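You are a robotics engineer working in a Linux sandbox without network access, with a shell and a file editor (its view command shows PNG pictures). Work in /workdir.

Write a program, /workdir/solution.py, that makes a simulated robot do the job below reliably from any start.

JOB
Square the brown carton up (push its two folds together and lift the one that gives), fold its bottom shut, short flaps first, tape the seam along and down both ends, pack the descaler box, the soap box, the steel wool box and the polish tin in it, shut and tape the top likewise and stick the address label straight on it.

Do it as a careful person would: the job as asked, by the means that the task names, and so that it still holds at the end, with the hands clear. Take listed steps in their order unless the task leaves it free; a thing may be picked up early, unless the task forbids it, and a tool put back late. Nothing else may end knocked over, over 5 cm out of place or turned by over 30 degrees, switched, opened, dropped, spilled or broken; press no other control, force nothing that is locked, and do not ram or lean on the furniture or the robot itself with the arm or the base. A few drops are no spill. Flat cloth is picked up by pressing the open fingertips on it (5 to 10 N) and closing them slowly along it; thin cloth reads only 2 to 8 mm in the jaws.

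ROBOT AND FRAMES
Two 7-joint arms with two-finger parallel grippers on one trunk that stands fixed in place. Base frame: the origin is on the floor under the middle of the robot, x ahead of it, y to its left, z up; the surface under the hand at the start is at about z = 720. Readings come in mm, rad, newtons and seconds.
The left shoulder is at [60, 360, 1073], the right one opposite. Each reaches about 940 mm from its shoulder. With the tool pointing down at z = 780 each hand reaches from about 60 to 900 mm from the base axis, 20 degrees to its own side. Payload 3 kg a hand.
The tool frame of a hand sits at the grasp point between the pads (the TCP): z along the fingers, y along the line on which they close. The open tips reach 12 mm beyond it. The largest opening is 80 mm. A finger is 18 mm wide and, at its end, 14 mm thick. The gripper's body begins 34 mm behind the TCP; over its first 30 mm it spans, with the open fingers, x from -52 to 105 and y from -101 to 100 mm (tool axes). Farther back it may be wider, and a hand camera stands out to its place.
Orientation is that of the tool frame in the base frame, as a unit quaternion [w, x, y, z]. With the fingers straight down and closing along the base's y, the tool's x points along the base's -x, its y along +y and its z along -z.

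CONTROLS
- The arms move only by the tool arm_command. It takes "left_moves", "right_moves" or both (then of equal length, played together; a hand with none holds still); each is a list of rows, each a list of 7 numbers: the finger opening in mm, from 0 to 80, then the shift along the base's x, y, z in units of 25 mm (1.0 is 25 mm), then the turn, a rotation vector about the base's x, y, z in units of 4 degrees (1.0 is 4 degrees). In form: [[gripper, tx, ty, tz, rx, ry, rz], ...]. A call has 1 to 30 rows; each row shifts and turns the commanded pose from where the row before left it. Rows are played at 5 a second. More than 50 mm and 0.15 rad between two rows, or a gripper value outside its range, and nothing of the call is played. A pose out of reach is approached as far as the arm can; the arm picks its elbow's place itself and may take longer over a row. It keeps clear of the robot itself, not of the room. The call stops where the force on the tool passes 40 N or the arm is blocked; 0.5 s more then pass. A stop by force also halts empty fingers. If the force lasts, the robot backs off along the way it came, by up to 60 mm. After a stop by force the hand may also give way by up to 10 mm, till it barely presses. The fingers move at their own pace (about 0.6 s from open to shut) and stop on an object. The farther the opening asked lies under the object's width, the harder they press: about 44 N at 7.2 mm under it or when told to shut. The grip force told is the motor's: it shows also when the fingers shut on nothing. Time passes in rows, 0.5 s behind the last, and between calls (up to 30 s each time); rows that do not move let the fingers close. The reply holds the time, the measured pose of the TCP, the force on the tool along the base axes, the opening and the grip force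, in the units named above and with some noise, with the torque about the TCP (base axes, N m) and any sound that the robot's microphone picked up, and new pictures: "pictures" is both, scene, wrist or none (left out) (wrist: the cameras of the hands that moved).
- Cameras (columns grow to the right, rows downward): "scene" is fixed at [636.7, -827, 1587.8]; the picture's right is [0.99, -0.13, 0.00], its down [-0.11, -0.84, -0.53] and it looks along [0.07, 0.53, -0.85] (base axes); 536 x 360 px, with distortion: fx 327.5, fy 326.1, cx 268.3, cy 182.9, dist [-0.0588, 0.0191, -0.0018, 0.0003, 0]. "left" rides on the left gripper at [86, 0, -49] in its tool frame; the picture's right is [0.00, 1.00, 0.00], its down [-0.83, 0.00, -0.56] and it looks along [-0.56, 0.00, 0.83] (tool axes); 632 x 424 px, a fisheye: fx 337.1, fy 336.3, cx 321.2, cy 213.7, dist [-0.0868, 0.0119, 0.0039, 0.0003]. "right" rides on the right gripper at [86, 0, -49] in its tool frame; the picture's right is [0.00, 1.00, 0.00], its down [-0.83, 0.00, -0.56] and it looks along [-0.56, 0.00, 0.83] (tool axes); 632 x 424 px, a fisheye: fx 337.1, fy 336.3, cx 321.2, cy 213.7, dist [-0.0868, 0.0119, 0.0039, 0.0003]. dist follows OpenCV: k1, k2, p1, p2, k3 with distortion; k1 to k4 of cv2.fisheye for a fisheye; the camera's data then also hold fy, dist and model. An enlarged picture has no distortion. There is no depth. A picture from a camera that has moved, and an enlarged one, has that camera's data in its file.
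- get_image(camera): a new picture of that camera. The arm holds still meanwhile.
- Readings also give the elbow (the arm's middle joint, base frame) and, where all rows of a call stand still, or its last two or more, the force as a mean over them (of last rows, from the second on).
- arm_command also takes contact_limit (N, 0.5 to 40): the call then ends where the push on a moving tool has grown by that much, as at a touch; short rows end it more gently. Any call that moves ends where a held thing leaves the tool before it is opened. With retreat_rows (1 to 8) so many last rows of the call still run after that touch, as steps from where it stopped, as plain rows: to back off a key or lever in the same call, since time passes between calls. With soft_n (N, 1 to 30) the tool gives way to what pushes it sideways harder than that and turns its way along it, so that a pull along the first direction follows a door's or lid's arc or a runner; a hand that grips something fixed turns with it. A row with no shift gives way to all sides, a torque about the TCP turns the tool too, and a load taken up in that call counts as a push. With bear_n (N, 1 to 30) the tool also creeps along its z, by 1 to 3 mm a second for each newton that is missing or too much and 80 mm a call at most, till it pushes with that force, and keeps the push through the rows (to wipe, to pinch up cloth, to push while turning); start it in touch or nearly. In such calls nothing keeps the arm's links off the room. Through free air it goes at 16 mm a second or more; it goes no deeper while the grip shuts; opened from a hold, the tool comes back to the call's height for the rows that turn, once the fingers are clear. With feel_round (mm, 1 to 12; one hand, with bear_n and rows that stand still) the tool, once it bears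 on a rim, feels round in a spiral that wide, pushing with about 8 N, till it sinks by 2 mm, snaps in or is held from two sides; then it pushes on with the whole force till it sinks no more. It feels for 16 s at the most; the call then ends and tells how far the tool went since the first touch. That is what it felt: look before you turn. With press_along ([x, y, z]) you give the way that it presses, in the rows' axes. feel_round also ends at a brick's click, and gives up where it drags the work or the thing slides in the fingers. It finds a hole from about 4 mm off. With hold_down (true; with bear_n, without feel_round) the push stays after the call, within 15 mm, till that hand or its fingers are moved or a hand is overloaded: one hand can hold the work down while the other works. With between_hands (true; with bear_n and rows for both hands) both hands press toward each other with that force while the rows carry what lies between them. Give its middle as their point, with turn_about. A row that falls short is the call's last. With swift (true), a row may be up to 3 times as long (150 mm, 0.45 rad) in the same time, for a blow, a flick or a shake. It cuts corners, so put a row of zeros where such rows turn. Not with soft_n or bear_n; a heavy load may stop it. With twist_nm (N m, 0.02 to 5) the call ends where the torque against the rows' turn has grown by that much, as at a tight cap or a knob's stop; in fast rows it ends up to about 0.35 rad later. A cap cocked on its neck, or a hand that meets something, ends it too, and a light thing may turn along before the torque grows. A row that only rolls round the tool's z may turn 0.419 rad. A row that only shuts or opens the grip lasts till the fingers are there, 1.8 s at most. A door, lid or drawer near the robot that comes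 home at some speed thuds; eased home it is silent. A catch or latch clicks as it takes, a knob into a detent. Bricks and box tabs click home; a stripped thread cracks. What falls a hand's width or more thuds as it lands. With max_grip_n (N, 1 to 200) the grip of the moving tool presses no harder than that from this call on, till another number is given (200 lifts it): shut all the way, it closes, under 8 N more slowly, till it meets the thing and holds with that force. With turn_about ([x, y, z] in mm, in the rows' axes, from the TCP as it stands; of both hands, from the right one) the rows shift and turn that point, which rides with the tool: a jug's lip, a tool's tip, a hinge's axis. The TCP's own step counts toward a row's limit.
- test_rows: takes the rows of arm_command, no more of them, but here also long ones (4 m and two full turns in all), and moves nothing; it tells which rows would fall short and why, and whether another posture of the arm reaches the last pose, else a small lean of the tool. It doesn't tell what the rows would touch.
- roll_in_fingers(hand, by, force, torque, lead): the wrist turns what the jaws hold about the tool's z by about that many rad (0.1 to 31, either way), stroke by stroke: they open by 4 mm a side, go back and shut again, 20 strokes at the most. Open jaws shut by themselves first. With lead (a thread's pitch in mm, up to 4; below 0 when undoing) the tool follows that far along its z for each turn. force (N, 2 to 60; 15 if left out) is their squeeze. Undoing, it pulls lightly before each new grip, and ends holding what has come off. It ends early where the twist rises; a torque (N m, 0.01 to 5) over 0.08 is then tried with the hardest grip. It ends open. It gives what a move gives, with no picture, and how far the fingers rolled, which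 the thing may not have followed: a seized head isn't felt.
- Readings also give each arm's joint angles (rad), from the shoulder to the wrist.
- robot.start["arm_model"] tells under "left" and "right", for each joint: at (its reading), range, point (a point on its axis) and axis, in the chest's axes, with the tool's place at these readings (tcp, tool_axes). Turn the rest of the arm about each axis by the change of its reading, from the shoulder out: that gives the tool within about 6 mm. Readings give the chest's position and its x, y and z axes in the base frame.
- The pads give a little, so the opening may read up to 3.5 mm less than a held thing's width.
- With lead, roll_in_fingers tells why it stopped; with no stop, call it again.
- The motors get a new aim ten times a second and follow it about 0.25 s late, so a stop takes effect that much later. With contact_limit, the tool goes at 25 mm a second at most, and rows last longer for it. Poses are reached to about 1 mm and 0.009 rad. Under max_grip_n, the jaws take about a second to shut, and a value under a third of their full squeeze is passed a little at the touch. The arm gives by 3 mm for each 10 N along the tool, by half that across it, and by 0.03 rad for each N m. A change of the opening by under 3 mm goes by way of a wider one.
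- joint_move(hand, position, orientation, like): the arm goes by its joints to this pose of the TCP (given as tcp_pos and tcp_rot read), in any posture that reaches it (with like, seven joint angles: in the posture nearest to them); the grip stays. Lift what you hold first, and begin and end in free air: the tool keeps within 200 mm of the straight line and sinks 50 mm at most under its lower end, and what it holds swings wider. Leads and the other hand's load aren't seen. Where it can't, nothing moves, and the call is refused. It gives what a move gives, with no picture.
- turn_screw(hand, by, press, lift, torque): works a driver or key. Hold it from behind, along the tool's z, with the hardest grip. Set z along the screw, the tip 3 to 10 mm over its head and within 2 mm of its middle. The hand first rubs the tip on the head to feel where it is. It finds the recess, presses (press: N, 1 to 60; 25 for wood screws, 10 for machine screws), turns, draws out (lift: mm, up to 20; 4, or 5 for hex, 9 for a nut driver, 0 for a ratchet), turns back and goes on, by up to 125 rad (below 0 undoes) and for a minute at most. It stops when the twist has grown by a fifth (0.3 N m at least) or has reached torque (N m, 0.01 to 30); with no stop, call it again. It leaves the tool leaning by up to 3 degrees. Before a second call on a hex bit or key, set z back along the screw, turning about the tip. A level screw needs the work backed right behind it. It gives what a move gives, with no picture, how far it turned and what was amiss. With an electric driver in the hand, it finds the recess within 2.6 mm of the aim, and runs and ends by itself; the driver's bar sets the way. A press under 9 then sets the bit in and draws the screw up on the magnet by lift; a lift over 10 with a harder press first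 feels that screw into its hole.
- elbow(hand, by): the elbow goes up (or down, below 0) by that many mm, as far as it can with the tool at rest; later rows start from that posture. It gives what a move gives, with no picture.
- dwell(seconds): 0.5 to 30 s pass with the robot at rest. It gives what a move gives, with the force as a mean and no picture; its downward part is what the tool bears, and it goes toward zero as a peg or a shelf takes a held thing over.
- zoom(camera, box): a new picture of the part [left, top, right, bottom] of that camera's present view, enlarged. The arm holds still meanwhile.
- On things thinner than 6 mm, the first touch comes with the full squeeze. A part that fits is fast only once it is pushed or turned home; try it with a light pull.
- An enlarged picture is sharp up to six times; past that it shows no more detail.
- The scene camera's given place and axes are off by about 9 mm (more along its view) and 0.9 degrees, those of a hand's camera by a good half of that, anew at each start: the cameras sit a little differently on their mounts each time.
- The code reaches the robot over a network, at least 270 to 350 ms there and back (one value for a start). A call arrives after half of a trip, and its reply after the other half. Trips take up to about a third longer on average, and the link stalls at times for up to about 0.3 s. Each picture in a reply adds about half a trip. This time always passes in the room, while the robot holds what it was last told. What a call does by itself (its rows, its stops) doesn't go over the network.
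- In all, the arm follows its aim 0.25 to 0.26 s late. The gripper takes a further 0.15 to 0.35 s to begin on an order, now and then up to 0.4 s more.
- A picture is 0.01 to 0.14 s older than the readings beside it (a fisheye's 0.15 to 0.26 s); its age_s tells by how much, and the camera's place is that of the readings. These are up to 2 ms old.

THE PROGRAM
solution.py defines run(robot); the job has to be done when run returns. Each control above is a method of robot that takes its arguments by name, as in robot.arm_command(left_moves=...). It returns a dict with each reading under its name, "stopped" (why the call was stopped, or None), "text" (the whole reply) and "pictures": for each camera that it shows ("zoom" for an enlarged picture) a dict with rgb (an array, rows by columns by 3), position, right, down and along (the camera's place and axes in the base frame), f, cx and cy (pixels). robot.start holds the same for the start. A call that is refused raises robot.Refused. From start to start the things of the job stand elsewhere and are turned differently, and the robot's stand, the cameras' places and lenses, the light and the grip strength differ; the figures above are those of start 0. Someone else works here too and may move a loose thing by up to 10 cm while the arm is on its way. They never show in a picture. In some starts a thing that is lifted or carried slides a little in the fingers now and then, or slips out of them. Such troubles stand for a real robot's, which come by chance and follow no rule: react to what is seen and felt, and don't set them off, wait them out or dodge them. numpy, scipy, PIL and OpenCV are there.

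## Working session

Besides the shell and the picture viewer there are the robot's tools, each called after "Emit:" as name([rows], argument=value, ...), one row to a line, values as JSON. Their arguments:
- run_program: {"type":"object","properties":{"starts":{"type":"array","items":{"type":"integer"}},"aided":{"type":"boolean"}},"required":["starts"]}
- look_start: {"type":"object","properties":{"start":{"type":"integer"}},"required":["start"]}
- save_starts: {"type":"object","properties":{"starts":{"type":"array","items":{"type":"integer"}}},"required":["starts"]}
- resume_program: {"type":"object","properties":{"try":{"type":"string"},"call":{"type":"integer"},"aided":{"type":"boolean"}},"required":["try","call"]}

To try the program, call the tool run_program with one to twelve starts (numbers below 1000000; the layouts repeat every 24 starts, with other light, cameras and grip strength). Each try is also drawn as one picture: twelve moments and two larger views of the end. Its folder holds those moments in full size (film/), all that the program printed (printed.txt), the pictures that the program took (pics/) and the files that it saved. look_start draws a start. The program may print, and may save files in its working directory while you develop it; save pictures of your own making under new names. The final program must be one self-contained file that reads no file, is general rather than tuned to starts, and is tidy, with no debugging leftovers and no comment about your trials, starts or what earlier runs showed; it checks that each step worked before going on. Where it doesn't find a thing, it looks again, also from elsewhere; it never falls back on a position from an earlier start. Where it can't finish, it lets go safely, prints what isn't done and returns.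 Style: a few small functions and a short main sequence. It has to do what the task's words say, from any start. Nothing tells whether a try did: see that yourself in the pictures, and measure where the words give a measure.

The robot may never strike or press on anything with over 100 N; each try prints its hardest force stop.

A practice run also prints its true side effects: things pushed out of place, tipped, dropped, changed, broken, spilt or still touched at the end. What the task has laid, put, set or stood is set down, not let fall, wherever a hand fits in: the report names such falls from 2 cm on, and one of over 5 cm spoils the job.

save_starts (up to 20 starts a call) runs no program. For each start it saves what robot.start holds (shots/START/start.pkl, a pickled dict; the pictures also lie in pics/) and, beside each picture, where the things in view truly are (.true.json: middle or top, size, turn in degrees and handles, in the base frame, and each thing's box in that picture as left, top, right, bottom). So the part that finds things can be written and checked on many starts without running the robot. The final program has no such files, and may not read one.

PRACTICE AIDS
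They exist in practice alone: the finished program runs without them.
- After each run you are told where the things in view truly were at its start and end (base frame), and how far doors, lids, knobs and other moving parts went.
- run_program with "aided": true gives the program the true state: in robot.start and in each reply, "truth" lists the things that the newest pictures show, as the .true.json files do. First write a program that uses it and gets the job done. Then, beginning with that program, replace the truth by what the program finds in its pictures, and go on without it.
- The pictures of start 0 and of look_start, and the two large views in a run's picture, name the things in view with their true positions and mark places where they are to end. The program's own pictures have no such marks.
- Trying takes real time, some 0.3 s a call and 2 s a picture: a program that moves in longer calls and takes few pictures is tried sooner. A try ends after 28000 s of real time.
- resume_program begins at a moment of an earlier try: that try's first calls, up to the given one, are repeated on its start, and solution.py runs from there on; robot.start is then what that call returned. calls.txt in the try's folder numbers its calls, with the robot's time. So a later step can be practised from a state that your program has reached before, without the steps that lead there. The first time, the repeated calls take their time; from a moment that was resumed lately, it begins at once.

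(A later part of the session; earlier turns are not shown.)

```bash
cd /workdir; ls; ls dev; cat dev/lib0.py
```

```text
dev
pics
runs
shots
solution.py
start0
view
e1.py
kin.py
lib0.py
mont.py
s12.py
s3.py
s4.py
s5.py
stat.py
tile.py
u.py
import numpy as np, cv2, pickle
from scipy.spatial.transform import Rotation as Rot
np.set_printoptions(precision=1,suppress=True,linewidth=200)
A=lambda *v: np.array(v if len(v)>1 else v[0],float)
def unit(v): v=np.asarray(v,float); return v/np.linalg.norm(v)
def rot(axis,deg): return Rot.from_rotvec(unit(axis)*np.radians(deg)).as_matrix()
def frame(z,y=None,x=None):
    z=unit(z)
    if y is not None:
        y=unit(y-np.dot(y,z)*z); x=np.cross(y,z)
    else:
        x=unit(x-np.dot(x,z)*z); y=np.cross(z,x)
    return np.column_stack([x,y,z])
X,Y,Z=np.eye(3)
DOWN=frame(-Z,Y)
class Bot:
    def __init__(s,robot):
        s.r=robot; s.last=robot.start; s.grip={h:min(80,max(0,robot.start.get(h+'_opening',80))) for h in('left','right')}; s.n=0
        s.st=dict(robot.start); s.aim={h:(s.pos(h),s.R(h)) for h in('left','right')}
    def upd(s,r):
        s.n+=1; s.last=r; s.st.update(r); return r
    def pos(s,h): return A(s.st[h+'_tcp_pos'])
    def R(s,h):
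        q=s.st[h+'_tcp_rot']; return Rot.from_quat([q[1],q[2],q[3],q[0]]).as_matrix()
    def F(s,h): return A(s.st[h+'_contact_force'])
    def M(s,h): return A(s.st[h+'_moment'])
    def q(s,h): return A(s.st[h+'_joint angles'])
    def gap(s,h): return s.st[h+'_opening']
    def follow(s,paths,step=45,astep=0.14,tail=0,rel=False,**kw):
        "paths: hand -> list of (pos,R,grip), equal length"
        rows={h:[] for h in paths}; cur={h:s.aim[h] if rel else (s.pos(h),s.R(h)) for h in paths}
        for i in range(len(next(iter(paths.values())))):
            d={}
            for h,P in paths.items():
                p,R,g=P[i]; p=cur[h][0] if p is None else A(p); R=cur[h][1] if R is None else R
                if g is not None: s.grip[h]=g
                d[h]=(p-cur[h][0],Rot.from_matrix(R@cur[h][1].T).as_rotvec()); cur[h]=(p,R)
            n=max(1,*[int(np.ceil(max(np.linalg.norm(a)/step,np.linalg.norm(b)/astep))) for a,b in d.values()])
            for h,(a,b) in d.items(): rows[h]+=[[float(s.grip[h]),*(a/n/25).tolist(),*(np.degrees(b)/n/4).tolist()]]*n
        for h in rows: rows[h]+=[[float(s.grip[h]),0,0,0,0,0,0]]*tail
        N=len(next(iter(rows.values())))
        for i in range(0,N,30):
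            k=dict(kw)
            if i+30<N: k.pop('pictures',None)
            r=s.upd(s.r.arm_command(**{h+'_moves':v[i:i+30] for h,v in rows.items()},**k))
            if r['stopped']: print('  STOP',s.n,'touch' if 'as was asked' in r['stopped'] else r['stopped'][:110]); break
            ex=[t for t in r['text'].split('\n') if t and not any(t.startswith(k) for k in ('clock','left_','right_','chest')) and 'so far' not in t and 'allow a turn' not in t and 'picture' not in t.lower()]
            if ex: print('  TXT',s.n,ex)
        for h in cur: s.aim[h]=(s.pos(h),s.R(h)) if r['stopped'] or 'bear_n' in kw else cur[h]
        if not r['stopped'] and 'bear_n' not in kw and not rel:
            for h in cur:
                e=np.linalg.norm(cur[h][0]-s.pos(h)); a=np.degrees(Rot.from_matrix(cur[h][1]@s.R(h).T).magnitude())
                if e>6 or a>3: print('  SHORT',s.n,h,round(e),round(a),np.round(s.q(h),2).tolist())
        return r
    def move(s,h,p=None,R=None,g=None,**kw): return s.follow({h:[(p,R,g)]},**kw)
    def by(s,h,d,**kw): return s.move(h,s.aim[h][0]+A(d),rel=True,**kw)
    def jmove(s,h,p,R,**kw):
        q=Rot.from_matrix(R).as_quat()
        r=s.upd(s.r.joint_move(hand=h,position=[float(v) for v in p],orientation=[q[3],q[0],q[1],q[2]],**kw)); s.aim[h]=(A(p),R); return r
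    def img(s,c):
        r=s.r.get_image(camera=c); s.upd(r); return r['pictures'][c]
    def zoom(s,c,box):
        r=s.r.zoom(camera=c,box=[int(v) for v in box]); s.upd(r); return r['pictures']['zoom']
    def show(s,tag='',hands=('left','right'),q=False):
        for h in hands: print(f'[{s.n}] {tag} {h[0]}',s.pos(h),'F',s.F(h),'M',np.round(s.M(h),2).tolist(),'g',s.gap(h),*(['q',np.round(s.q(h),2).tolist()] if q else []))
    def look(s,h,target,d,dist,x=None,go=True):
        "camera looking along d at target from dist; x: rough picture-up direction"
        d=unit(d); up=unit(x-np.dot(x,d)*d); down=-up; right=np.cross(down,d)
        Rc=np.column_stack([right,down,d]); Tc=np.column_stack([[0,1,0],unit([-.8267,0,-.5626]),unit([-.5626,0,.8267])])
        R=Rc@Tc.T; p=A(target)-d*dist-R@A(86,0,-49)
        if go: s.move(h,p,R)
        return p,R
def ray(p,u,v):
    x,y=(u-p['cx'])/p['f'],(v-p['cy'])/p.get('fy',p['f'])
    if p.get('model')=='fisheye':
        rd=np.hypot(x,y); k=p['dist']; t=rd
        for _ in range(20): t=rd/(1+k[0]*t**2+k[1]*t**4+k[2]*t**6+k[3]*t**8)
        sc=np.sin(t)/max(rd,1e-9); d=(x*sc,y*sc,np.cos(t))
    elif p.get('model')=='radial':
        x,y=cv2.undistortPoints(np.array([[[x,y]]],float),np.eye(3),np.array(p['dist'],float))[0,0]; d=(x,y,1)
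    else: d=(x,y,1)
    return unit(d[0]*A(p['right'])+d[1]*A(p['down'])+d[2]*A(p['along']))
def onz(p,u,v,z):
    d=ray(p,u,v); o=A(p['position']); return o+d*(z-o[2])/d[2]
def proj(p,P):
    P=np.asarray(P,float)-A(p['position']); x,y,z=P@A(p['right']),P@A(p['down']),P@A(p['along'])
    if p.get('model')=='fisheye':
        r=np.maximum(np.hypot(x,y),1e-9); t=np.arctan2(r,z); k=p['dist']; sc=t*(1+k[0]*t**2+k[1]*t**4+k[2]*t**6+k[3]*t**8)/r; x,y=x*sc,y*sc
    else:
        x,y=x/z,y/z
        if p.get('model')=='radial':
            k=p['dist']; r2=x*x+y*y; f=1+k[0]*r2+k[1]*r2**2; x,y=x*f+2*k[2]*x*y+k[3]*(r2+2*x*x),y*f+k[2]*(r2+2*y*y)+2*k[3]*x*y
    return np.stack([p['cx']+p['f']*x,p['cy']+p.get('fy',p['f'])*y],-1)
def truth(r): return {t['name']:t for t in r.get('truth',[])}
def brief(r,keys=('carton',)):
    out=[]
    for n,t in truth(r).items():
        if not any(k in n for k in keys) or 'inside' in n: continue
        s=n.replace('brown carton','C').replace(' flap','').replace('bottom','B').replace('top','T')
        out.append(f"{s}={t['now']:.0f}" if 'now' in t else f"{s}@{[int(v) for v in t['centre']]} yaw {t.get('yaw')} tilt {t.get('tilt')}")
    print('   T:','; '.join(out))
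def part(b,n):
    t=truth(b.last).get('brown carton '+n if n else 'brown carton'); return None if t is None else t.get('now',t['centre'])
def wall(b):
    for n in ('left wall','right wall','back wall'):
        a=part(b,n)
        if a is not None: return a if n!='back wall' else round(180-a,1)

L,Rr='left','right'
def C(b,*cams):
    T={}
    for c in cams or ('scene',): b.img(c); T.update(truth(b.last))
    b.last=dict(b.last,truth=list(T.values())); return T
def ang(b,*cams):
    T=C(b,*cams); c=T.get('brown carton'); o={n[13:].replace(' flap','').replace('bottom','B').replace('top','T').replace(' ',''):round(t['now']) for n,t in T.items() if 'now' in t and 'carton' in n and (abs(t['now'])>1 )}
    print('   T',None if c is None else (c['centre'],c['yaw'],c['tilt']),o); return T
```

```bash
cd /workdir; cat dev/e1.py; cat runs/029_start21/printed.txt | head -80; cat dev/s12.py dev/s3.py dev/s4.py dev/s5.py
```

```text
class Box:
    def __init__(s,c,yaw,H): s.c=A(c[0],c[1],H); s.R=rot(Z,yaw)
    def __call__(s,*p): return s.c+s.R@A(*p)
def boxpose(b,H):
    T=C(b); t=T['brown carton inside']; print('box',t['top'],t['yaw']); return Box(t['top'],t['yaw'],H)
def short(b,B,s,top,end='bottom'):
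    h=Rr; R=B.R@frame(-Z,x=-Y); y=26.5
    b.move(h,B(s*121.5,y,85+12+12),R,0); b.by(h,(0,0,-25),contact_limit=4); b.show('touch',[h])
    b.by(h,(0,0,-3.5)); p0=b.aim[h][0]
    def P(a):
        t=np.radians(a); r=np.interp(a,(50,90,150),(85,66,46)); rz=np.interp(a,(70,90,150),(85,66,46))
        return p0+B.R@A(-s*(r*np.sin(t)+np.interp(a,(60,90,150),(0,10,12))),0,rz*np.cos(t)-85+np.interp(a,(10,35),(0,3)))
    b.follow({h:[(P(a),R,0) for a in np.linspace(0,top,top//5)[1:]]},rel=True,tail=3); b.show('deep',[h]); ang(b)
    b.follow({h:[(P(a),R,0) for a in np.linspace(top,top-60,8)[1:]]+[(P(top-60)*A(1,1,0)+Z*(p0[2]+15),R,0)]},rel=True); ang(b)
def side(B,h,x,a,r,tilt,out=0,cam=1):
    s=1 if h==L else -1; t=np.radians(tilt); z=A(0,-s*np.sin(t),-np.cos(t)); a=np.radians(a)
    e=A(0,-s*np.sin(a),np.cos(a)); n=A(0,s*np.cos(a),np.sin(a))
    return B(A(x,s*86.5,3.5)+r*e+(11+out)*n-3*z),B.R@frame(z,x=-cam*s*Y),0
def run(robot):
    b=Bot(robot); h=Rr; b.grip[L]=0; b.grip[h]=0
    z=b.R(h)[:,2]; b.move(h,g=30,tail=2); b.by(h,-60*z)
    b.move(h,(630,-300,1090),frame(-Z,x=-Y),0); b.show('up',[h],1)
    B=boxpose(b,903); short(b,B,1,150)
    B=boxpose(b,903); short(b,B,-1,112)
    B=boxpose(b,903); b.move(h,B(0,-150,150))
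    z=B.R@rot(Y,12)@X; R=frame(z,x=Z)
    b.jmove(L,B(-190,60,90),R,like=[1.37,0.8,-0.27,1.76,-2.19,1.2,0]); b.show('j',[L],1)
    b.move(L,B(-121.5+22,40,50),R,24); b.move(L,B(-121.5+22,40,12),R,step=10); b.show('on',[L]); 
    b.move(L,bear_n=12,press_along=[0,0,-1],hold_down=True,tail=6); b.show('held',[L]); ang(b)
    b.follow({h:[side(B,h,-10,0,110,0,15,-1),side(B,h,-10,0,72,0,8,-1)]})
    b.follow({h:[side(B,h,-10,a,np.interp(a,(45,90),(72,50)),np.interp(a,(45,90),(0,25)),0,-1) for a in range(0,45,5)]},rel=True,tail=2); b.show('45'); ang(b)
    b.follow({h:[side(B,h,-10,a,np.interp(a,(45,90),(72,50)),np.interp(a,(45,90),(0,25)),0,-1) for a in range(45,91,5)]},rel=True,tail=2); b.show('90'); ang(b)
    b.move(h,bear_n=12,press_along=[0,0,-1],hold_down=True,tail=6); b.show('held',[h]); ang(b)
    b.by(L,(-10,0,12)); b.by(L,(-60,30,20))
    b.jmove(L,*side(B,L,-50,0,80,50,70)[:2],like=[0.48,0.75,0.32,1.46,1.08,0.57,1.4]); b.show('j',[L],1)
    b.follow({L:[side(B,L,-50,0,66,50,8)]}); b.follow({L:[side(B,L,-50,a,66,50) for a in range(0,91,6)]},rel=True,tail=2); b.show('90'); ang(b)
    b.follow({L:[side(B,L,-50,90,87,50)]},rel=True,step=8); b.move(L,bear_n=12,press_along=[0,0,-1],hold_down=True,tail=6); b.show('held')
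    b.by(h,(0,-20,80)); ang(b); b.look(h,B(0,0,0),A(.1,.5,-1),350,x=Y); b.img(h)
[3] up r [ 631.5 -300.5 1091.1] F [ 0.4  1.  -0.4] M [0.0, -0.03, -0.02] g 0.0 q [-0.3, 0.07, 0.41, 1.94, -0.03, 1.14, -1.44]
box [624.0, -322.0, 901.0] 0.0
  STOP 6 touch
[6] touch r [ 745.7 -295.3 1001.4] F [ 0.3 -1.1  0.3] M [-0.01, -0.01, 0.0] g 0.0
[9] deep r [ 709.7 -295.6  876. ] F [-0.4 -0.9  2.2] M [-0.02, 0.0, 0.02] g 0.0
   T ([663.0, -411.0, 856.0], -1.0, 90) {'rightB': 121, 'backwall': 93, 'rightwall': 87, 'frontB': 1, 'leftwall': 87}
   T ([667.0, -411.0, 856.0], -2.0, 90) {'rightB': 68, 'frontB': 1, 'backwall': 92, 'leftwall': 88, 'rightwall': 88}
box [670.0, -325.0, 901.0] -2.0
  STOP 15 touch
[15] touch r [ 548.7 -295.2 1001.2] F [ 0.4 -0.5  1.4] M [0.01, 0.04, 0.03] g 0.0
[17] deep r [ 613.2 -298.1  896.6] F [1.2 0.7 2.2] M [-0.02, -0.07, 0.0] g 0.0
   T ([650.0, -409.0, 856.0], -1.0, 90) {'leftB': 107, 'backwall': 92, 'leftwall': 88, 'rightB': 72, 'rightwall': 88}
   T ([653.0, -409.0, 856.0], -1.0, 90) {'leftB': 58, 'rightB': 68, 'backwall': 92, 'leftwall': 88, 'rightwall': 88}
box [655.0, -322.0, 901.0] -1.0
  SHORT 22 right 6 0 [-0.42, 0.17, 0.24, 1.91, -0.04, 1.07, -1.7]
[23] j l [ 466.4 -258.6  993.3] F [ 0.2  0.  -0.6] M [0.01, 0.0, 0.0] g 0.1 q [1.33, 0.61, -0.18, 1.69, -1.6, 1.07, -0.87]
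[25] on l [ 554.6 -279.4  919.2] F [-1.3 -0.3  4.8] M [0.03, 0.01, 0.01] g 24.0
[26] held l [ 554.9 -279.8  911.5] F [-0.4  1.9  8.7] M [0.17, -0.01, -0.01] g 24.1
   T ([653.0, -409.0, 856.0], -1.0, 90) {'leftB': 100, 'leftwall': 88, 'backwall': 92, 'rightB': 68, 'frontT': 1}
[29] 45 l [ 556.2 -277.8  909.7] F [-0.7  6.3 12.8] M [-0.26, 0.13, -0.07] g 23.2
[29] 45 r [ 647.8 -376.3  979.2] F [ 3.5 -8.1  6.7] M [-0.01, 0.05, 0.02] g 0.0
   T ([662.0, -379.0, 856.0], 4.0, 91) {'frontB': 12, 'leftB': 100, 'leftwall': 88, 'backwall': 92, 'rightB': 68, 'backT': 13, 'rightwall': 88}
[31] 90 l [ 555.1 -277.9  908. ] F [-2.3  6.8 12.3] M [-0.29, 0.15, 0.01] g 23.1
[31] 90 r [ 648.  -368.5  930.7] F [  3.6 -13.8  13.2] M [0.02, 0.12, 0.01] g 0.0
   T ([664.0, -356.0, 855.0], 10.0, 91) {'leftB': 100, 'frontB': 12, 'leftwall': 88, 'backwall': 92, 'rightB': 68, 'leftT': 3, 'frontT': -9, 'rightwall': 88}
[33] held r [ 648.1 -368.4  930.5] F [  2.8 -13.9  11.7] M [0.06, 0.13, 0.05] g 0.0
   T ([664.0, -356.0, 855.0], 10.0, 91) {'leftB': 100, 'frontB': 12, 'leftwall': 88, 'backwall': 92, 'rightB': 68, 'leftT': 3, 'frontT': -9, 'rightwall': 88}
[37] j l [ 608.  -151.2  988.7] F [ 0.1 -0.4  0.1] M [-0.01, -0.01, -0.04] g 24.0 q [0.57, 0.55, 0.11, 1.68, 1.14, 0.68, 1.36]
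[39] 90 l [ 605.4 -297.3  920.9] F [-0.3  0.1  3.7] M [0.19, -0.06, -0.05] g 0.0
[39] 90 r [ 645.5 -361.5  907.8] F [-0.9  0.   0.3] M [0.0, 0.07, 0.01] g 0.0
   T ([621.0, -319.0, 856.0], -10.0, 90) {'frontB': -1, 'leftB': 86, 'rightB': 72, 'leftwall': 88, 'frontT': 3, 'backB': -1, 'rightwall': 88, 'backwall': 92, 'leftT': 1}
  TXT 41 ['the left wrist leant on something, up to 14 N']
  STOP 42 stopped in row 4 (left hand): the arm was blocked (hand on something outside); the commanded pose is now the m
[42] held l [ 607.9 -318.2  923.6] F [-1.2  4.2 -2.6] M [0.13, -0.04, -0.01] g 0.0
[42] held r [ 645.9 -363.3  909.2] F [ 1.6 -3.7  2.1] M [0.26, 0.0, -0.09] g 0.0
  TXT 43 ['the left wrist leant on something, up to 8 N']
   T ([623.0, -339.0, 857.0], -7.0, 90) {'leftB': 85, 'rightB': 70, 'leftwall': 88, 'backB': -2, 'frontT': 1, 'backwall': 92, 'rightwall': 88, 'leftT': 1}
  TXT 45 ['the left wrist leant on something, up to 10 N']
def slide(b,c,yaw,c1):
    u=rot(Z,yaw)@X; p=c+u*85; p1=c1-Y*85; R=rot(Z,yaw+90)@DOWN
    b.move(Rr,A(*p[:2],790),R,80); b.move(Rr,A(*p[:2],752))
    b.move(Rr,bear_n=8,tail=6); z=b.pos(Rr)[2]
    b.move(Rr,A(*p1[:2],z),DOWN,step=12,astep=.04,bear_n=8); b.by(Rr,(0,0,60))
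def push_open(b,c):
    R=frame(-Z,x=Y); a=c+Y*(120+9); B=c-Y*(290+9)
    b.follow({L:[(A(a[0],a[1]+10,860),R,0)],Rr:[(A(B[0],B[1]-15,860),R,0)]})
    b.follow({L:[(A(a[0],a[1]+10,745),R,0)],Rr:[(A(B[0],B[1]-15,745),R,0)]})
    for h,up in((L,2),(Rr,4.5)):
        b.by(h,(0,0,-20),contact_limit=4); b.show('table',[h]); b.by(h,(0,0,up))
    b.by(L,(0,-20,0)); b.by(Rr,(0,30,0),contact_limit=10)
    for i in range(5):
        f=-b.F(Rr)[1]; b.show('push')
        if f>33.5: break
        d=min((35-f)/1.15,14)/2
        b.follow({L:[(b.aim[L][0]-Y*d,None,0)],Rr:[(b.aim[Rr][0]+Y*d,None,0)]},rel=True,step=2,tail=3)
    p0=b.aim[Rr][0]
    def P(a,ease): a=np.radians(a); return p0+A(0,170*(1-np.cos(a))-ease,170*(np.sin(a)-.035))
    b.follow({Rr:[(P(a,0),None,0) for a in np.arange(2.5,8,.5)]},rel=True,tail=2); b.show('8'); ang(b)
    b.follow({Rr:[(P(a,np.interp(a,(8,12,40),(0,14,20))),None,0) for a in np.r_[9:14,14:49:2]]},rel=True,tail=3); b.show('48'); ang(b)
    b.upd(b.r.dwell(seconds=8))
    b.follow({Rr:[(P(a,np.interp(a,(20,48),(36,20))),None,0) for a in range(46,15,-3)]},rel=True,tail=3); b.show('back'); 
    b.by(Rr,(0,-12,0)); b.follow({h:[(b.aim[h][0]+A(0,5 if h==L else 0,0),None,0),(A(*b.aim[h][0][:2],930),None,0)] for h in(L,Rr)})
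def run(robot):
    b=Bot(robot); goal=A(610,-250,722)
    for i in range(3):
        t=C(b)['brown carton']; c=A(t['centre']); print(c,t['yaw'])
        if np.linalg.norm(c-goal)<4 and abs(t['yaw']+90)<2: break
        slide(b,c,t['yaw'],goal)
    push_open(b,c); T=ang(b)
    print(T.get('brown carton right bottom flap'),T.get('brown carton right wall'))
def run(robot):
    b=Bot(robot); h=Rr; b.grip[L]=0
    b.move(L,(560,100,1000),DOWN)
    F=A(475,-398,722.5); r0=50
    def pose(a,F,dx=17):
        e=rot(X,-a)@-Y; return F+r0*e+A(dx,0,0),frame(X,x=e)
    p,R=pose(16.6,F,-18)
    b.jmove(h,p+A(0,0,150),R,like=[-1.41,1.23,0.56,2.58,2.18,1.39,0.55]); b.show('j',[h],1)
    b.move(h,p,R,16,tail=2); b.show('pre',[h],1); T=C(b,h)
    for n in ('right wall','right bottom flap','back wall','front bottom flap'): print(T.get('brown carton '+n))
    b.move(h,*pose(16.6,F),step=12); b.move(h,g=0,tail=3); b.show('pinch',[h]); ang(b)
    sh=lambda a:F+A(0,-np.interp(a,(20,90),(0,50)),0)
    def go(a0,a1): b.follow({h:[(*pose(a,sh(a)),0) for a in np.linspace(a0,a1,int(abs(a1-a0)/5)+2)[1:]]},rel=True,tail=4); b.show(str(a1),[h],1); ang(b)
    seq=[16.6,50,90,120,130]
    for a0,a1 in zip(seq,seq[1:]): go(a0,a1)
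def run(robot):
    b=Bot(robot); h=Rr; b.grip[L]=0; b.grip[h]=0
    F=A(475,-448,722.5); r0=50
    def pose(a,F,dx=17):
        e=rot(X,-a)@-Y; return F+r0*e+A(dx,0,0),frame(X,x=e)
    def go(a0,a1): b.follow({h:[(*pose(a,F),0) for a in np.linspace(a0,a1,int(abs(a1-a0)/5)+2)[1:]]},rel=True,tail=4); b.show(str(a1),[h]); ang(b)
    b.aim[h]=pose(130,F)
    go(130,133); b.upd(robot.dwell(seconds=16)); b.show('held',[h]); go(133,89)
    F=F+A(45,-30,0); b.move(h,*pose(89,F),rel=True,step=15)
    b.move(h,g=25,tail=2); b.by(h,(-45,0,0)); T=ang(b)
    t=T['brown carton back bottom flap']; print(t); c=A(t['centre'])
    z=rot(Z,30)@X; R=frame(z,x=np.cross(Z,z)); p0=c+A(-42.5+14,0,0)
    b.by(h,(-15,0,60)); b.jmove(h,p0-60*z,R,like=[-0.6,0.3,0.1,2.7,2.1,1.5,-1.5]); b.move(h,g=40); b.show('j',[h],1)
    b.move(h,p0,R,step=15); b.move(h,g=0,tail=3); b.show('pinch',[h]); ang(b)
    p1=A(640,-320,720+272-14+25)+Y*85
    b.by(h,(10,0,50),tail=3); b.show('up',[h]); ang(b); pa=b.aim[h][0]
    b.follow({h:[(pa+(p1-pa)*t+Z*60*np.sin(np.pi*t),rot(Z,90*t)@rot(Y,90*t)@R,0) for t in np.linspace(0,1,22)[1:]]},tail=3); b.show('over',[h],1); ang(b)
    b.by(h,(0,0,-40),contact_limit=5); b.show('down',[h],1); ang(b)
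def run(robot):
    b=Bot(robot); h=Rr; b.grip[L]=0; b.grip[h]=0
    z=b.R(h)[:,2]; b.move(h,g=30,tail=2); b.by(h,-60*z)
    R=frame(-Z,x=Y); b.move(h,(630,-347,1090),R,0); b.show('up',[h],1)
    for n,s in (('right',1),('left',-1)):
        T=ang(b); t=T[f'brown carton {n} bottom flap']; H=A(t['pivot']); print(H); H[1]-=26.5
        b.move(h,H+A(0,0,85+12+12),R); b.by(h,(0,0,-25),contact_limit=4); b.show('touch',[h]); 
        top=b.pos(h); b.by(h,(0,0,-3.5),tail=3); b.show('press',[h]); top=b.aim[h][0]
        def P(a):
            r=np.interp(a,(50,90),(85,68)); t=np.radians(a)
            return top+A(-s*(r*np.sin(t)+(14 if a>90 else 14*max(0,a-60)/30)),0,np.interp(a,(70,90),(85,68))*np.cos(t)-85+np.interp(a,(10,35),(0,3)))
        def go(a0,a1): b.follow({h:[(P(a),R,0) for a in np.linspace(a0,a1,int(abs(a1-a0)/4)+2)[1:]]},rel=True,tail=3); b.show(str(a1),[h]); ang(b)
        seq=[0,15,35,60,90,120]
        for a0,a1 in zip(seq,seq[1:]): go(a0,a1)
        if s<0: b.upd(robot.dwell(seconds=15))
        b.by(h,(0,0,150),step=20); ang(b)
    b.upd(robot.dwell(seconds=15)); ang(b)
```

View /workdir/start0/pics/000_scene.png

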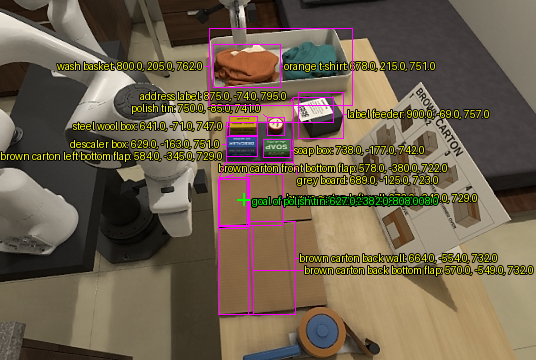

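```bash
cd /workdir; ls -t view | head -50; ls runs; ls runs/029_start21 runs/029_start21/film; cat dev/u.py dev/kin.py dev/tile.py; cat shots/21/pics/000_scene.true.json | head -c 5000
```

```text
a.png
002_start1
004_start0
005_start0
006_start0
007_start21
008_start21
009_start21
010_start21
011_start21
012_start21
013_start21
014_start21
015_start21
016_start21
017_start21
018_start21
019_start21
020_start21
021_start21
022_start21
023_start21
024_start21
025_start21
026_start21
027_start21
028_start21
029_start21
runs/029_start21:
calls.txt
film
film.png
pics
printed.txt
solution.py

runs/029_start21/film:
00_137s.png
01_144s.png
02_155s.png
03_160s.png
04_171s.png
05_174s.png
06_174s.png
07_185s.png
08_194s.png
09_210s.png
10_210s.png
11_221s.png
import sys,json; sys.path.insert(0,'/workdir/dev')
from lib0 import *
def load(f):
    f=f.replace('.png','')
    p=json.load(open(f+'.json')); p['rgb']=cv2.imread(f+'.png')[:,:,::-1].copy(); return p
def tri(obs):
    M=np.zeros((3,3)); b=np.zeros(3); L=[]
    for p,u,v in obs:
        d=ray(p,u,v); N=np.eye(3)-np.outer(d,d); M+=N; b+=N@A(p['position']); L.append((N,A(p['position'])))
    x=np.linalg.solve(M,b); return x,[round(float(np.linalg.norm(N@(x-o))),1) for N,o in L]
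def ortho(p,o,ex,ey,w,h,s=1):
    "picture of the plane through o; columns along ex, rows along ey; w,h mm; s px/mm"
    u,v=np.meshgrid(np.arange(int(w*s))/s-w/2,np.arange(int(h*s))/s-h/2)
    P=A(o)+u[...,None]*A(ex)+v[...,None]*A(ey); q=proj(p,P).astype(np.float32)
    return cv2.remap(p['rgb'],q[...,0],q[...,1],cv2.INTER_CUBIC)
def save(f,im): cv2.imwrite(f,np.ascontiguousarray(im[:,:,::-1]))
import sys,pickle; sys.path.insert(0,'/workdir/dev')
from lib0 import *
_s=pickle.load(open('/workdir/shots/0/start.pkl','rb'))
def rodr(a,t):
    K=np.array([[0,-a[2],a[1]],[a[2],0,-a[0]],[-a[1],a[0],0]]); return np.eye(3)+np.sin(t)*K+(1-np.cos(t))*K@K
class Arm:
    def __init__(s,h):
        m=_s['arm_model'][h]; s.h=h; s.at=A(m['at']); s.lo,s.hi=A(m['range']).T; s.pt=A(m['point'])+A(0,0,1073); s.ax=[unit(a) for a in m['axis']]
        s.tcp=A(m['tcp'])+A(0,0,1073); s.Rt=A(m['tool_axes']).T
    def fk(s,q):
        R=np.eye(3); t=np.zeros(3); P=[];W=[]
        for i in range(7):
            P.append(R@s.pt[i]+t); W.append(R@s.ax[i]); Ri=rodr(s.ax[i],q[i]-s.at[i])
            t=t+R@(s.pt[i]-Ri@s.pt[i]); R=R@Ri
        return R@s.tcp+t,R@s.Rt,np.array(P),np.array(W)
    def ik(s,p,R,q0=None,it=80):
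        q=(s.at if q0 is None else A(q0)).copy(); mid=(s.lo+s.hi)/2; half=(s.hi-s.lo)/2
        for k in range(it):
            x,Rx,P,W=s.fk(q); e=np.r_[(A(p)-x)/300,Rot.from_matrix(R@Rx.T).as_rotvec()]
            if np.abs(e).max()<1e-3 and k>8: break
            J=np.vstack([np.cross(W,x-P).T/300,W.T]); w=np.ones(7)
            for _ in range(2):
                Jw=J*w; Ji=Jw.T@np.linalg.inv(Jw@Jw.T+1e-3*np.eye(6)); g=-0.15*((q-mid)/half)**7*(k<it-15)
                dq=w*(Ji@e+(np.eye(7)-Ji@Jw)@g); w=np.where(((q<=s.lo)&(dq<0))|((q>=s.hi)&(dq>0)),0,w)
            q=np.clip(q+dq*min(1,0.3/max(np.abs(dq).max(),1e-9)),s.lo,s.hi)
        x,Rx,P,W=s.fk(q)
        return q,np.linalg.norm(A(p)-x)+300*np.linalg.norm(Rot.from_matrix(R@Rx.T).as_rotvec())
    def any(s,p,R,n=8):
        rng=np.random.default_rng(0); best=(None,1e9)
        for i in range(n):
            q0=s.at+(rng.normal(size=7)*A(.4,.3,.6,.3,1.2,.8,1.2) if i else 0); q,e=s.ik(p,R,np.clip(q0,s.lo,s.hi))
            if e<best[1]: best=(q,e)
            if e<2: break
        return best
    def margin(s,q): return np.minimum(q-s.lo,s.hi-q).min()
ARM={h:Arm(h) for h in('left','right')}
from scipy.optimize import least_squares
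def _solve(s,p,R,q0,w=0.02,near=0):
    mid=(s.lo+s.hi)/2; half=(s.hi-s.lo)/2; q0=np.clip(q0,s.lo+1e-3,s.hi-1e-3)
    def f(q):
        x,Rx,P,W=s.fk(q); return np.r_[(x-A(p))/300,Rot.from_matrix(Rx@R.T).as_rotvec(),w*((q-mid)/half)**5*0.3,near*(q-q0)]
    def j(q):
        x,Rx,P,W=s.fk(q); return np.vstack([np.cross(W,x-P).T/300,W.T,np.diag(w*1.5*((q-mid)/half)**4/half),near*np.eye(7)])
    r=least_squares(f,q0,j,bounds=(s.lo,s.hi),max_nfev=60); e=r.fun
    return r.x,300*(np.linalg.norm(e[:3])+np.linalg.norm(e[3:6]))
def sols(h,p,R,n=12):
    s=ARM[h]; rng=np.random.default_rng(0); out=[]
    for i in range(n):
        q0=s.at+(rng.normal(size=7)*A(.5,.3,.8,.3,1.5,.8,1.5) if i else 0); q,e=_solve(s,p,R,q0)
        if e<3 and all(np.abs(q-o).max()>.7 for o in out): out.append(q)
    return out
def track(h,poses,q):
    out=[]
    for p,R in poses:
        q,e=_solve(ARM[h],p,R,q,near=0.004); out.append((q,e))
    return out
def ps(h,p,R,tag=''):
    S=sols(h,p,R); print(tag,h,A(p),'NONE' if not S else '')
    for q in S: print('     ',np.round(q,2).tolist(),'margin %.2f'%ARM[h].margin(q),'elbow',ARM[h].fk(q)[2][3])
import sys,cv2,numpy as np
# tile.py out cols width files...
out,cols,w=sys.argv[1],int(sys.argv[2]),int(sys.argv[3])
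ims=[]
for f in sys.argv[4:]:
    im=cv2.imread(f); h=int(im.shape[0]*w/im.shape[1]); im=cv2.resize(im,(w,h),interpolation=cv2.INTER_AREA if w<im.shape[1] else cv2.INTER_CUBIC)
    cv2.putText(im,f.split('/')[-1][:-4],(3,14),0,0.45,(0,255,255),1); ims.append(im)
rows=[]
for i in range(0,len(ims),cols):
    r=ims[i:i+cols]; H=max(a.shape[0] for a in r)
    r=[np.pad(a,((0,H-a.shape[0]),(0,0),(0,0))) for a in r]
    while len(r)<cols: r.append(r[0]*0)
    rows.append(np.hstack(r))
cv2.imwrite(out,np.vstack(rows))
{"time_s": 0.0, "things": [{"name": "brown carton", "centre": [710.0, -250.0, 722.0], "size": [240.0, 101.0, 4.0], "yaw": -90.0, "tilt": 0, "foot_top_z": [720.0, 723.0]}, {"name": "descaler box", "centre": [735.0, 70.0, 751.0], "size": [95.0, 45.0, 50.0], "yaw": 0.0, "tilt": 0, "foot_top_z": [726.0, 776.0], "box": [157, 209, 189, 253]}, {"name": "brown carton inside", "top": [665.0, -250.0, 808.0], "size": [228.0, 158.0], "yaw": -90.0}, {"name": "soap box", "centre": [625.0, 70.0, 742.0], "size": [85.0, 54.0, 32.0], "yaw": 0.0, "tilt": 0, "foot_top_z": [726.0, 758.0], "box": [171, 252, 203, 290]}, {"name": "steel wool box", "centre": [735.0, -22.0, 747.0], "size": [90.0, 50.0, 42.0], "yaw": 0.0, "tilt": 0, "foot_top_z": [726.0, 768.0], "box": [193, 198, 224, 240]}, {"name": "polish tin", "centre": [625.0, -22.0, 741.0], "size": [54.0, 54.0, 31.0], "yaw": -90.0, "tilt": 0, "foot_top_z": [726.0, 757.0], "box": [211, 248, 234, 272]}, {"name": "address label", "centre": [884.0, 25.0, 795.0], "size": [76.0, 114.0, 0.0], "yaw": -90.0, "tilt": 0, "foot_top_z": [794.0, 796.0], "box": [149, 142, 190, 192]}, {"name": "brown carton back bottom flap", "centre": [616.0, -420.0, 732.0], "handles": [[581.0, -459.0, 732.0]], "moves": "turns", "axis": [0.0, -1.0, 0.0], "pivot": [659.0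, -420.0, 732.0], "now": 0.0, "shut_open": [90.0, 0.0], "box": [322, 187, 399, 241]}, {"name": "brown carton back wall", "centre": [710.0, -420.0, 732.0], "moves": "turns", "axis": [-1.0, 0.0, 0.0], "pivot": [710.0, -540.0, 730.0], "now": 178.0, "shut_open": [90.0, 0.0], "box": [306, 146, 397, 211]}, {"name": "grey board", "centre": [680.0, 25.0, 723.0], "size": [170.0, 220.0, 6.0], "yaw": -90.0, "tilt": 0, "foot_top_z": [720.0, 726.0], "box": [155, 197, 245, 292]}, {"name": "brown carton front bottom flap", "centre": [616.0, -250.0, 722.0], "handles": [[581.0, -211.0, 722.0]], "moves": "turns", "axis": [0.0, 1.0, 0.0], "pivot": [659.0, -250.0, 722.0], "now": 0.0, "shut_open": [90.0, 0.0], "box": [262, 211, 358, 265]}, {"name": "brown carton left bottom flap", "centre": [620.0, -215.0, 729.0], "handles": [[585.0, -242.0, 730.0]], "moves": "turns", "axis": [0.0, -1.0, 0.03], "pivot": [663.0, -215.0, 729.0], "now": 0.0, "shut_open": [90.0, 0.0], "box": [260, 210, 333, 264]}, {"name": "brown carton left wall", "centre": [710.0, -215.0, 729.0], "moves": "turns", "axis": [-1.0, 0.0, 0.0], "pivot": [710.0, -300.0, 730.0], "now": 2.0, "shut_open": [90.0, 0.0], "box": [246, 177, 321, 233]}, {"name": "brown carton back top flap", "centre": [804.0, -420.0, 732.0], "handles": [[839.0, -420.0, 732.0]], "moves": "turns", "axis": [0.0, 1.0, 0.0], "pivot": [761.0, -420.0, 732.0], "now": 0.0, "shut_open": [90.0, 0.0], "box": [295, 120, 387, 175]}, {"name": "orange t-shirt", "centre": [678.0, 315.0, 751.0], "corners": [[733.0, 410.0, 776.0], [566.0, 410.0, 744.0], [606.0, 179.0, 730.0], [769.0, 221.0, 726.0]], "top_z": 796.0, "box": [34, 235, 131, 349]}, {"name": "brown carton front top flap", "centre": [804.0, -250.0, 722.0], "handles": [[839.0, -250.0, 722.0]], "moves": "turns", "axis":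 [0.0, -1.0, 0.0], "pivot": [761.0, -250.0, 722.0], "now": 0.0, "shut_open": [90.0, 0.0], "box": [237, 148, 307, 192]}]}
```

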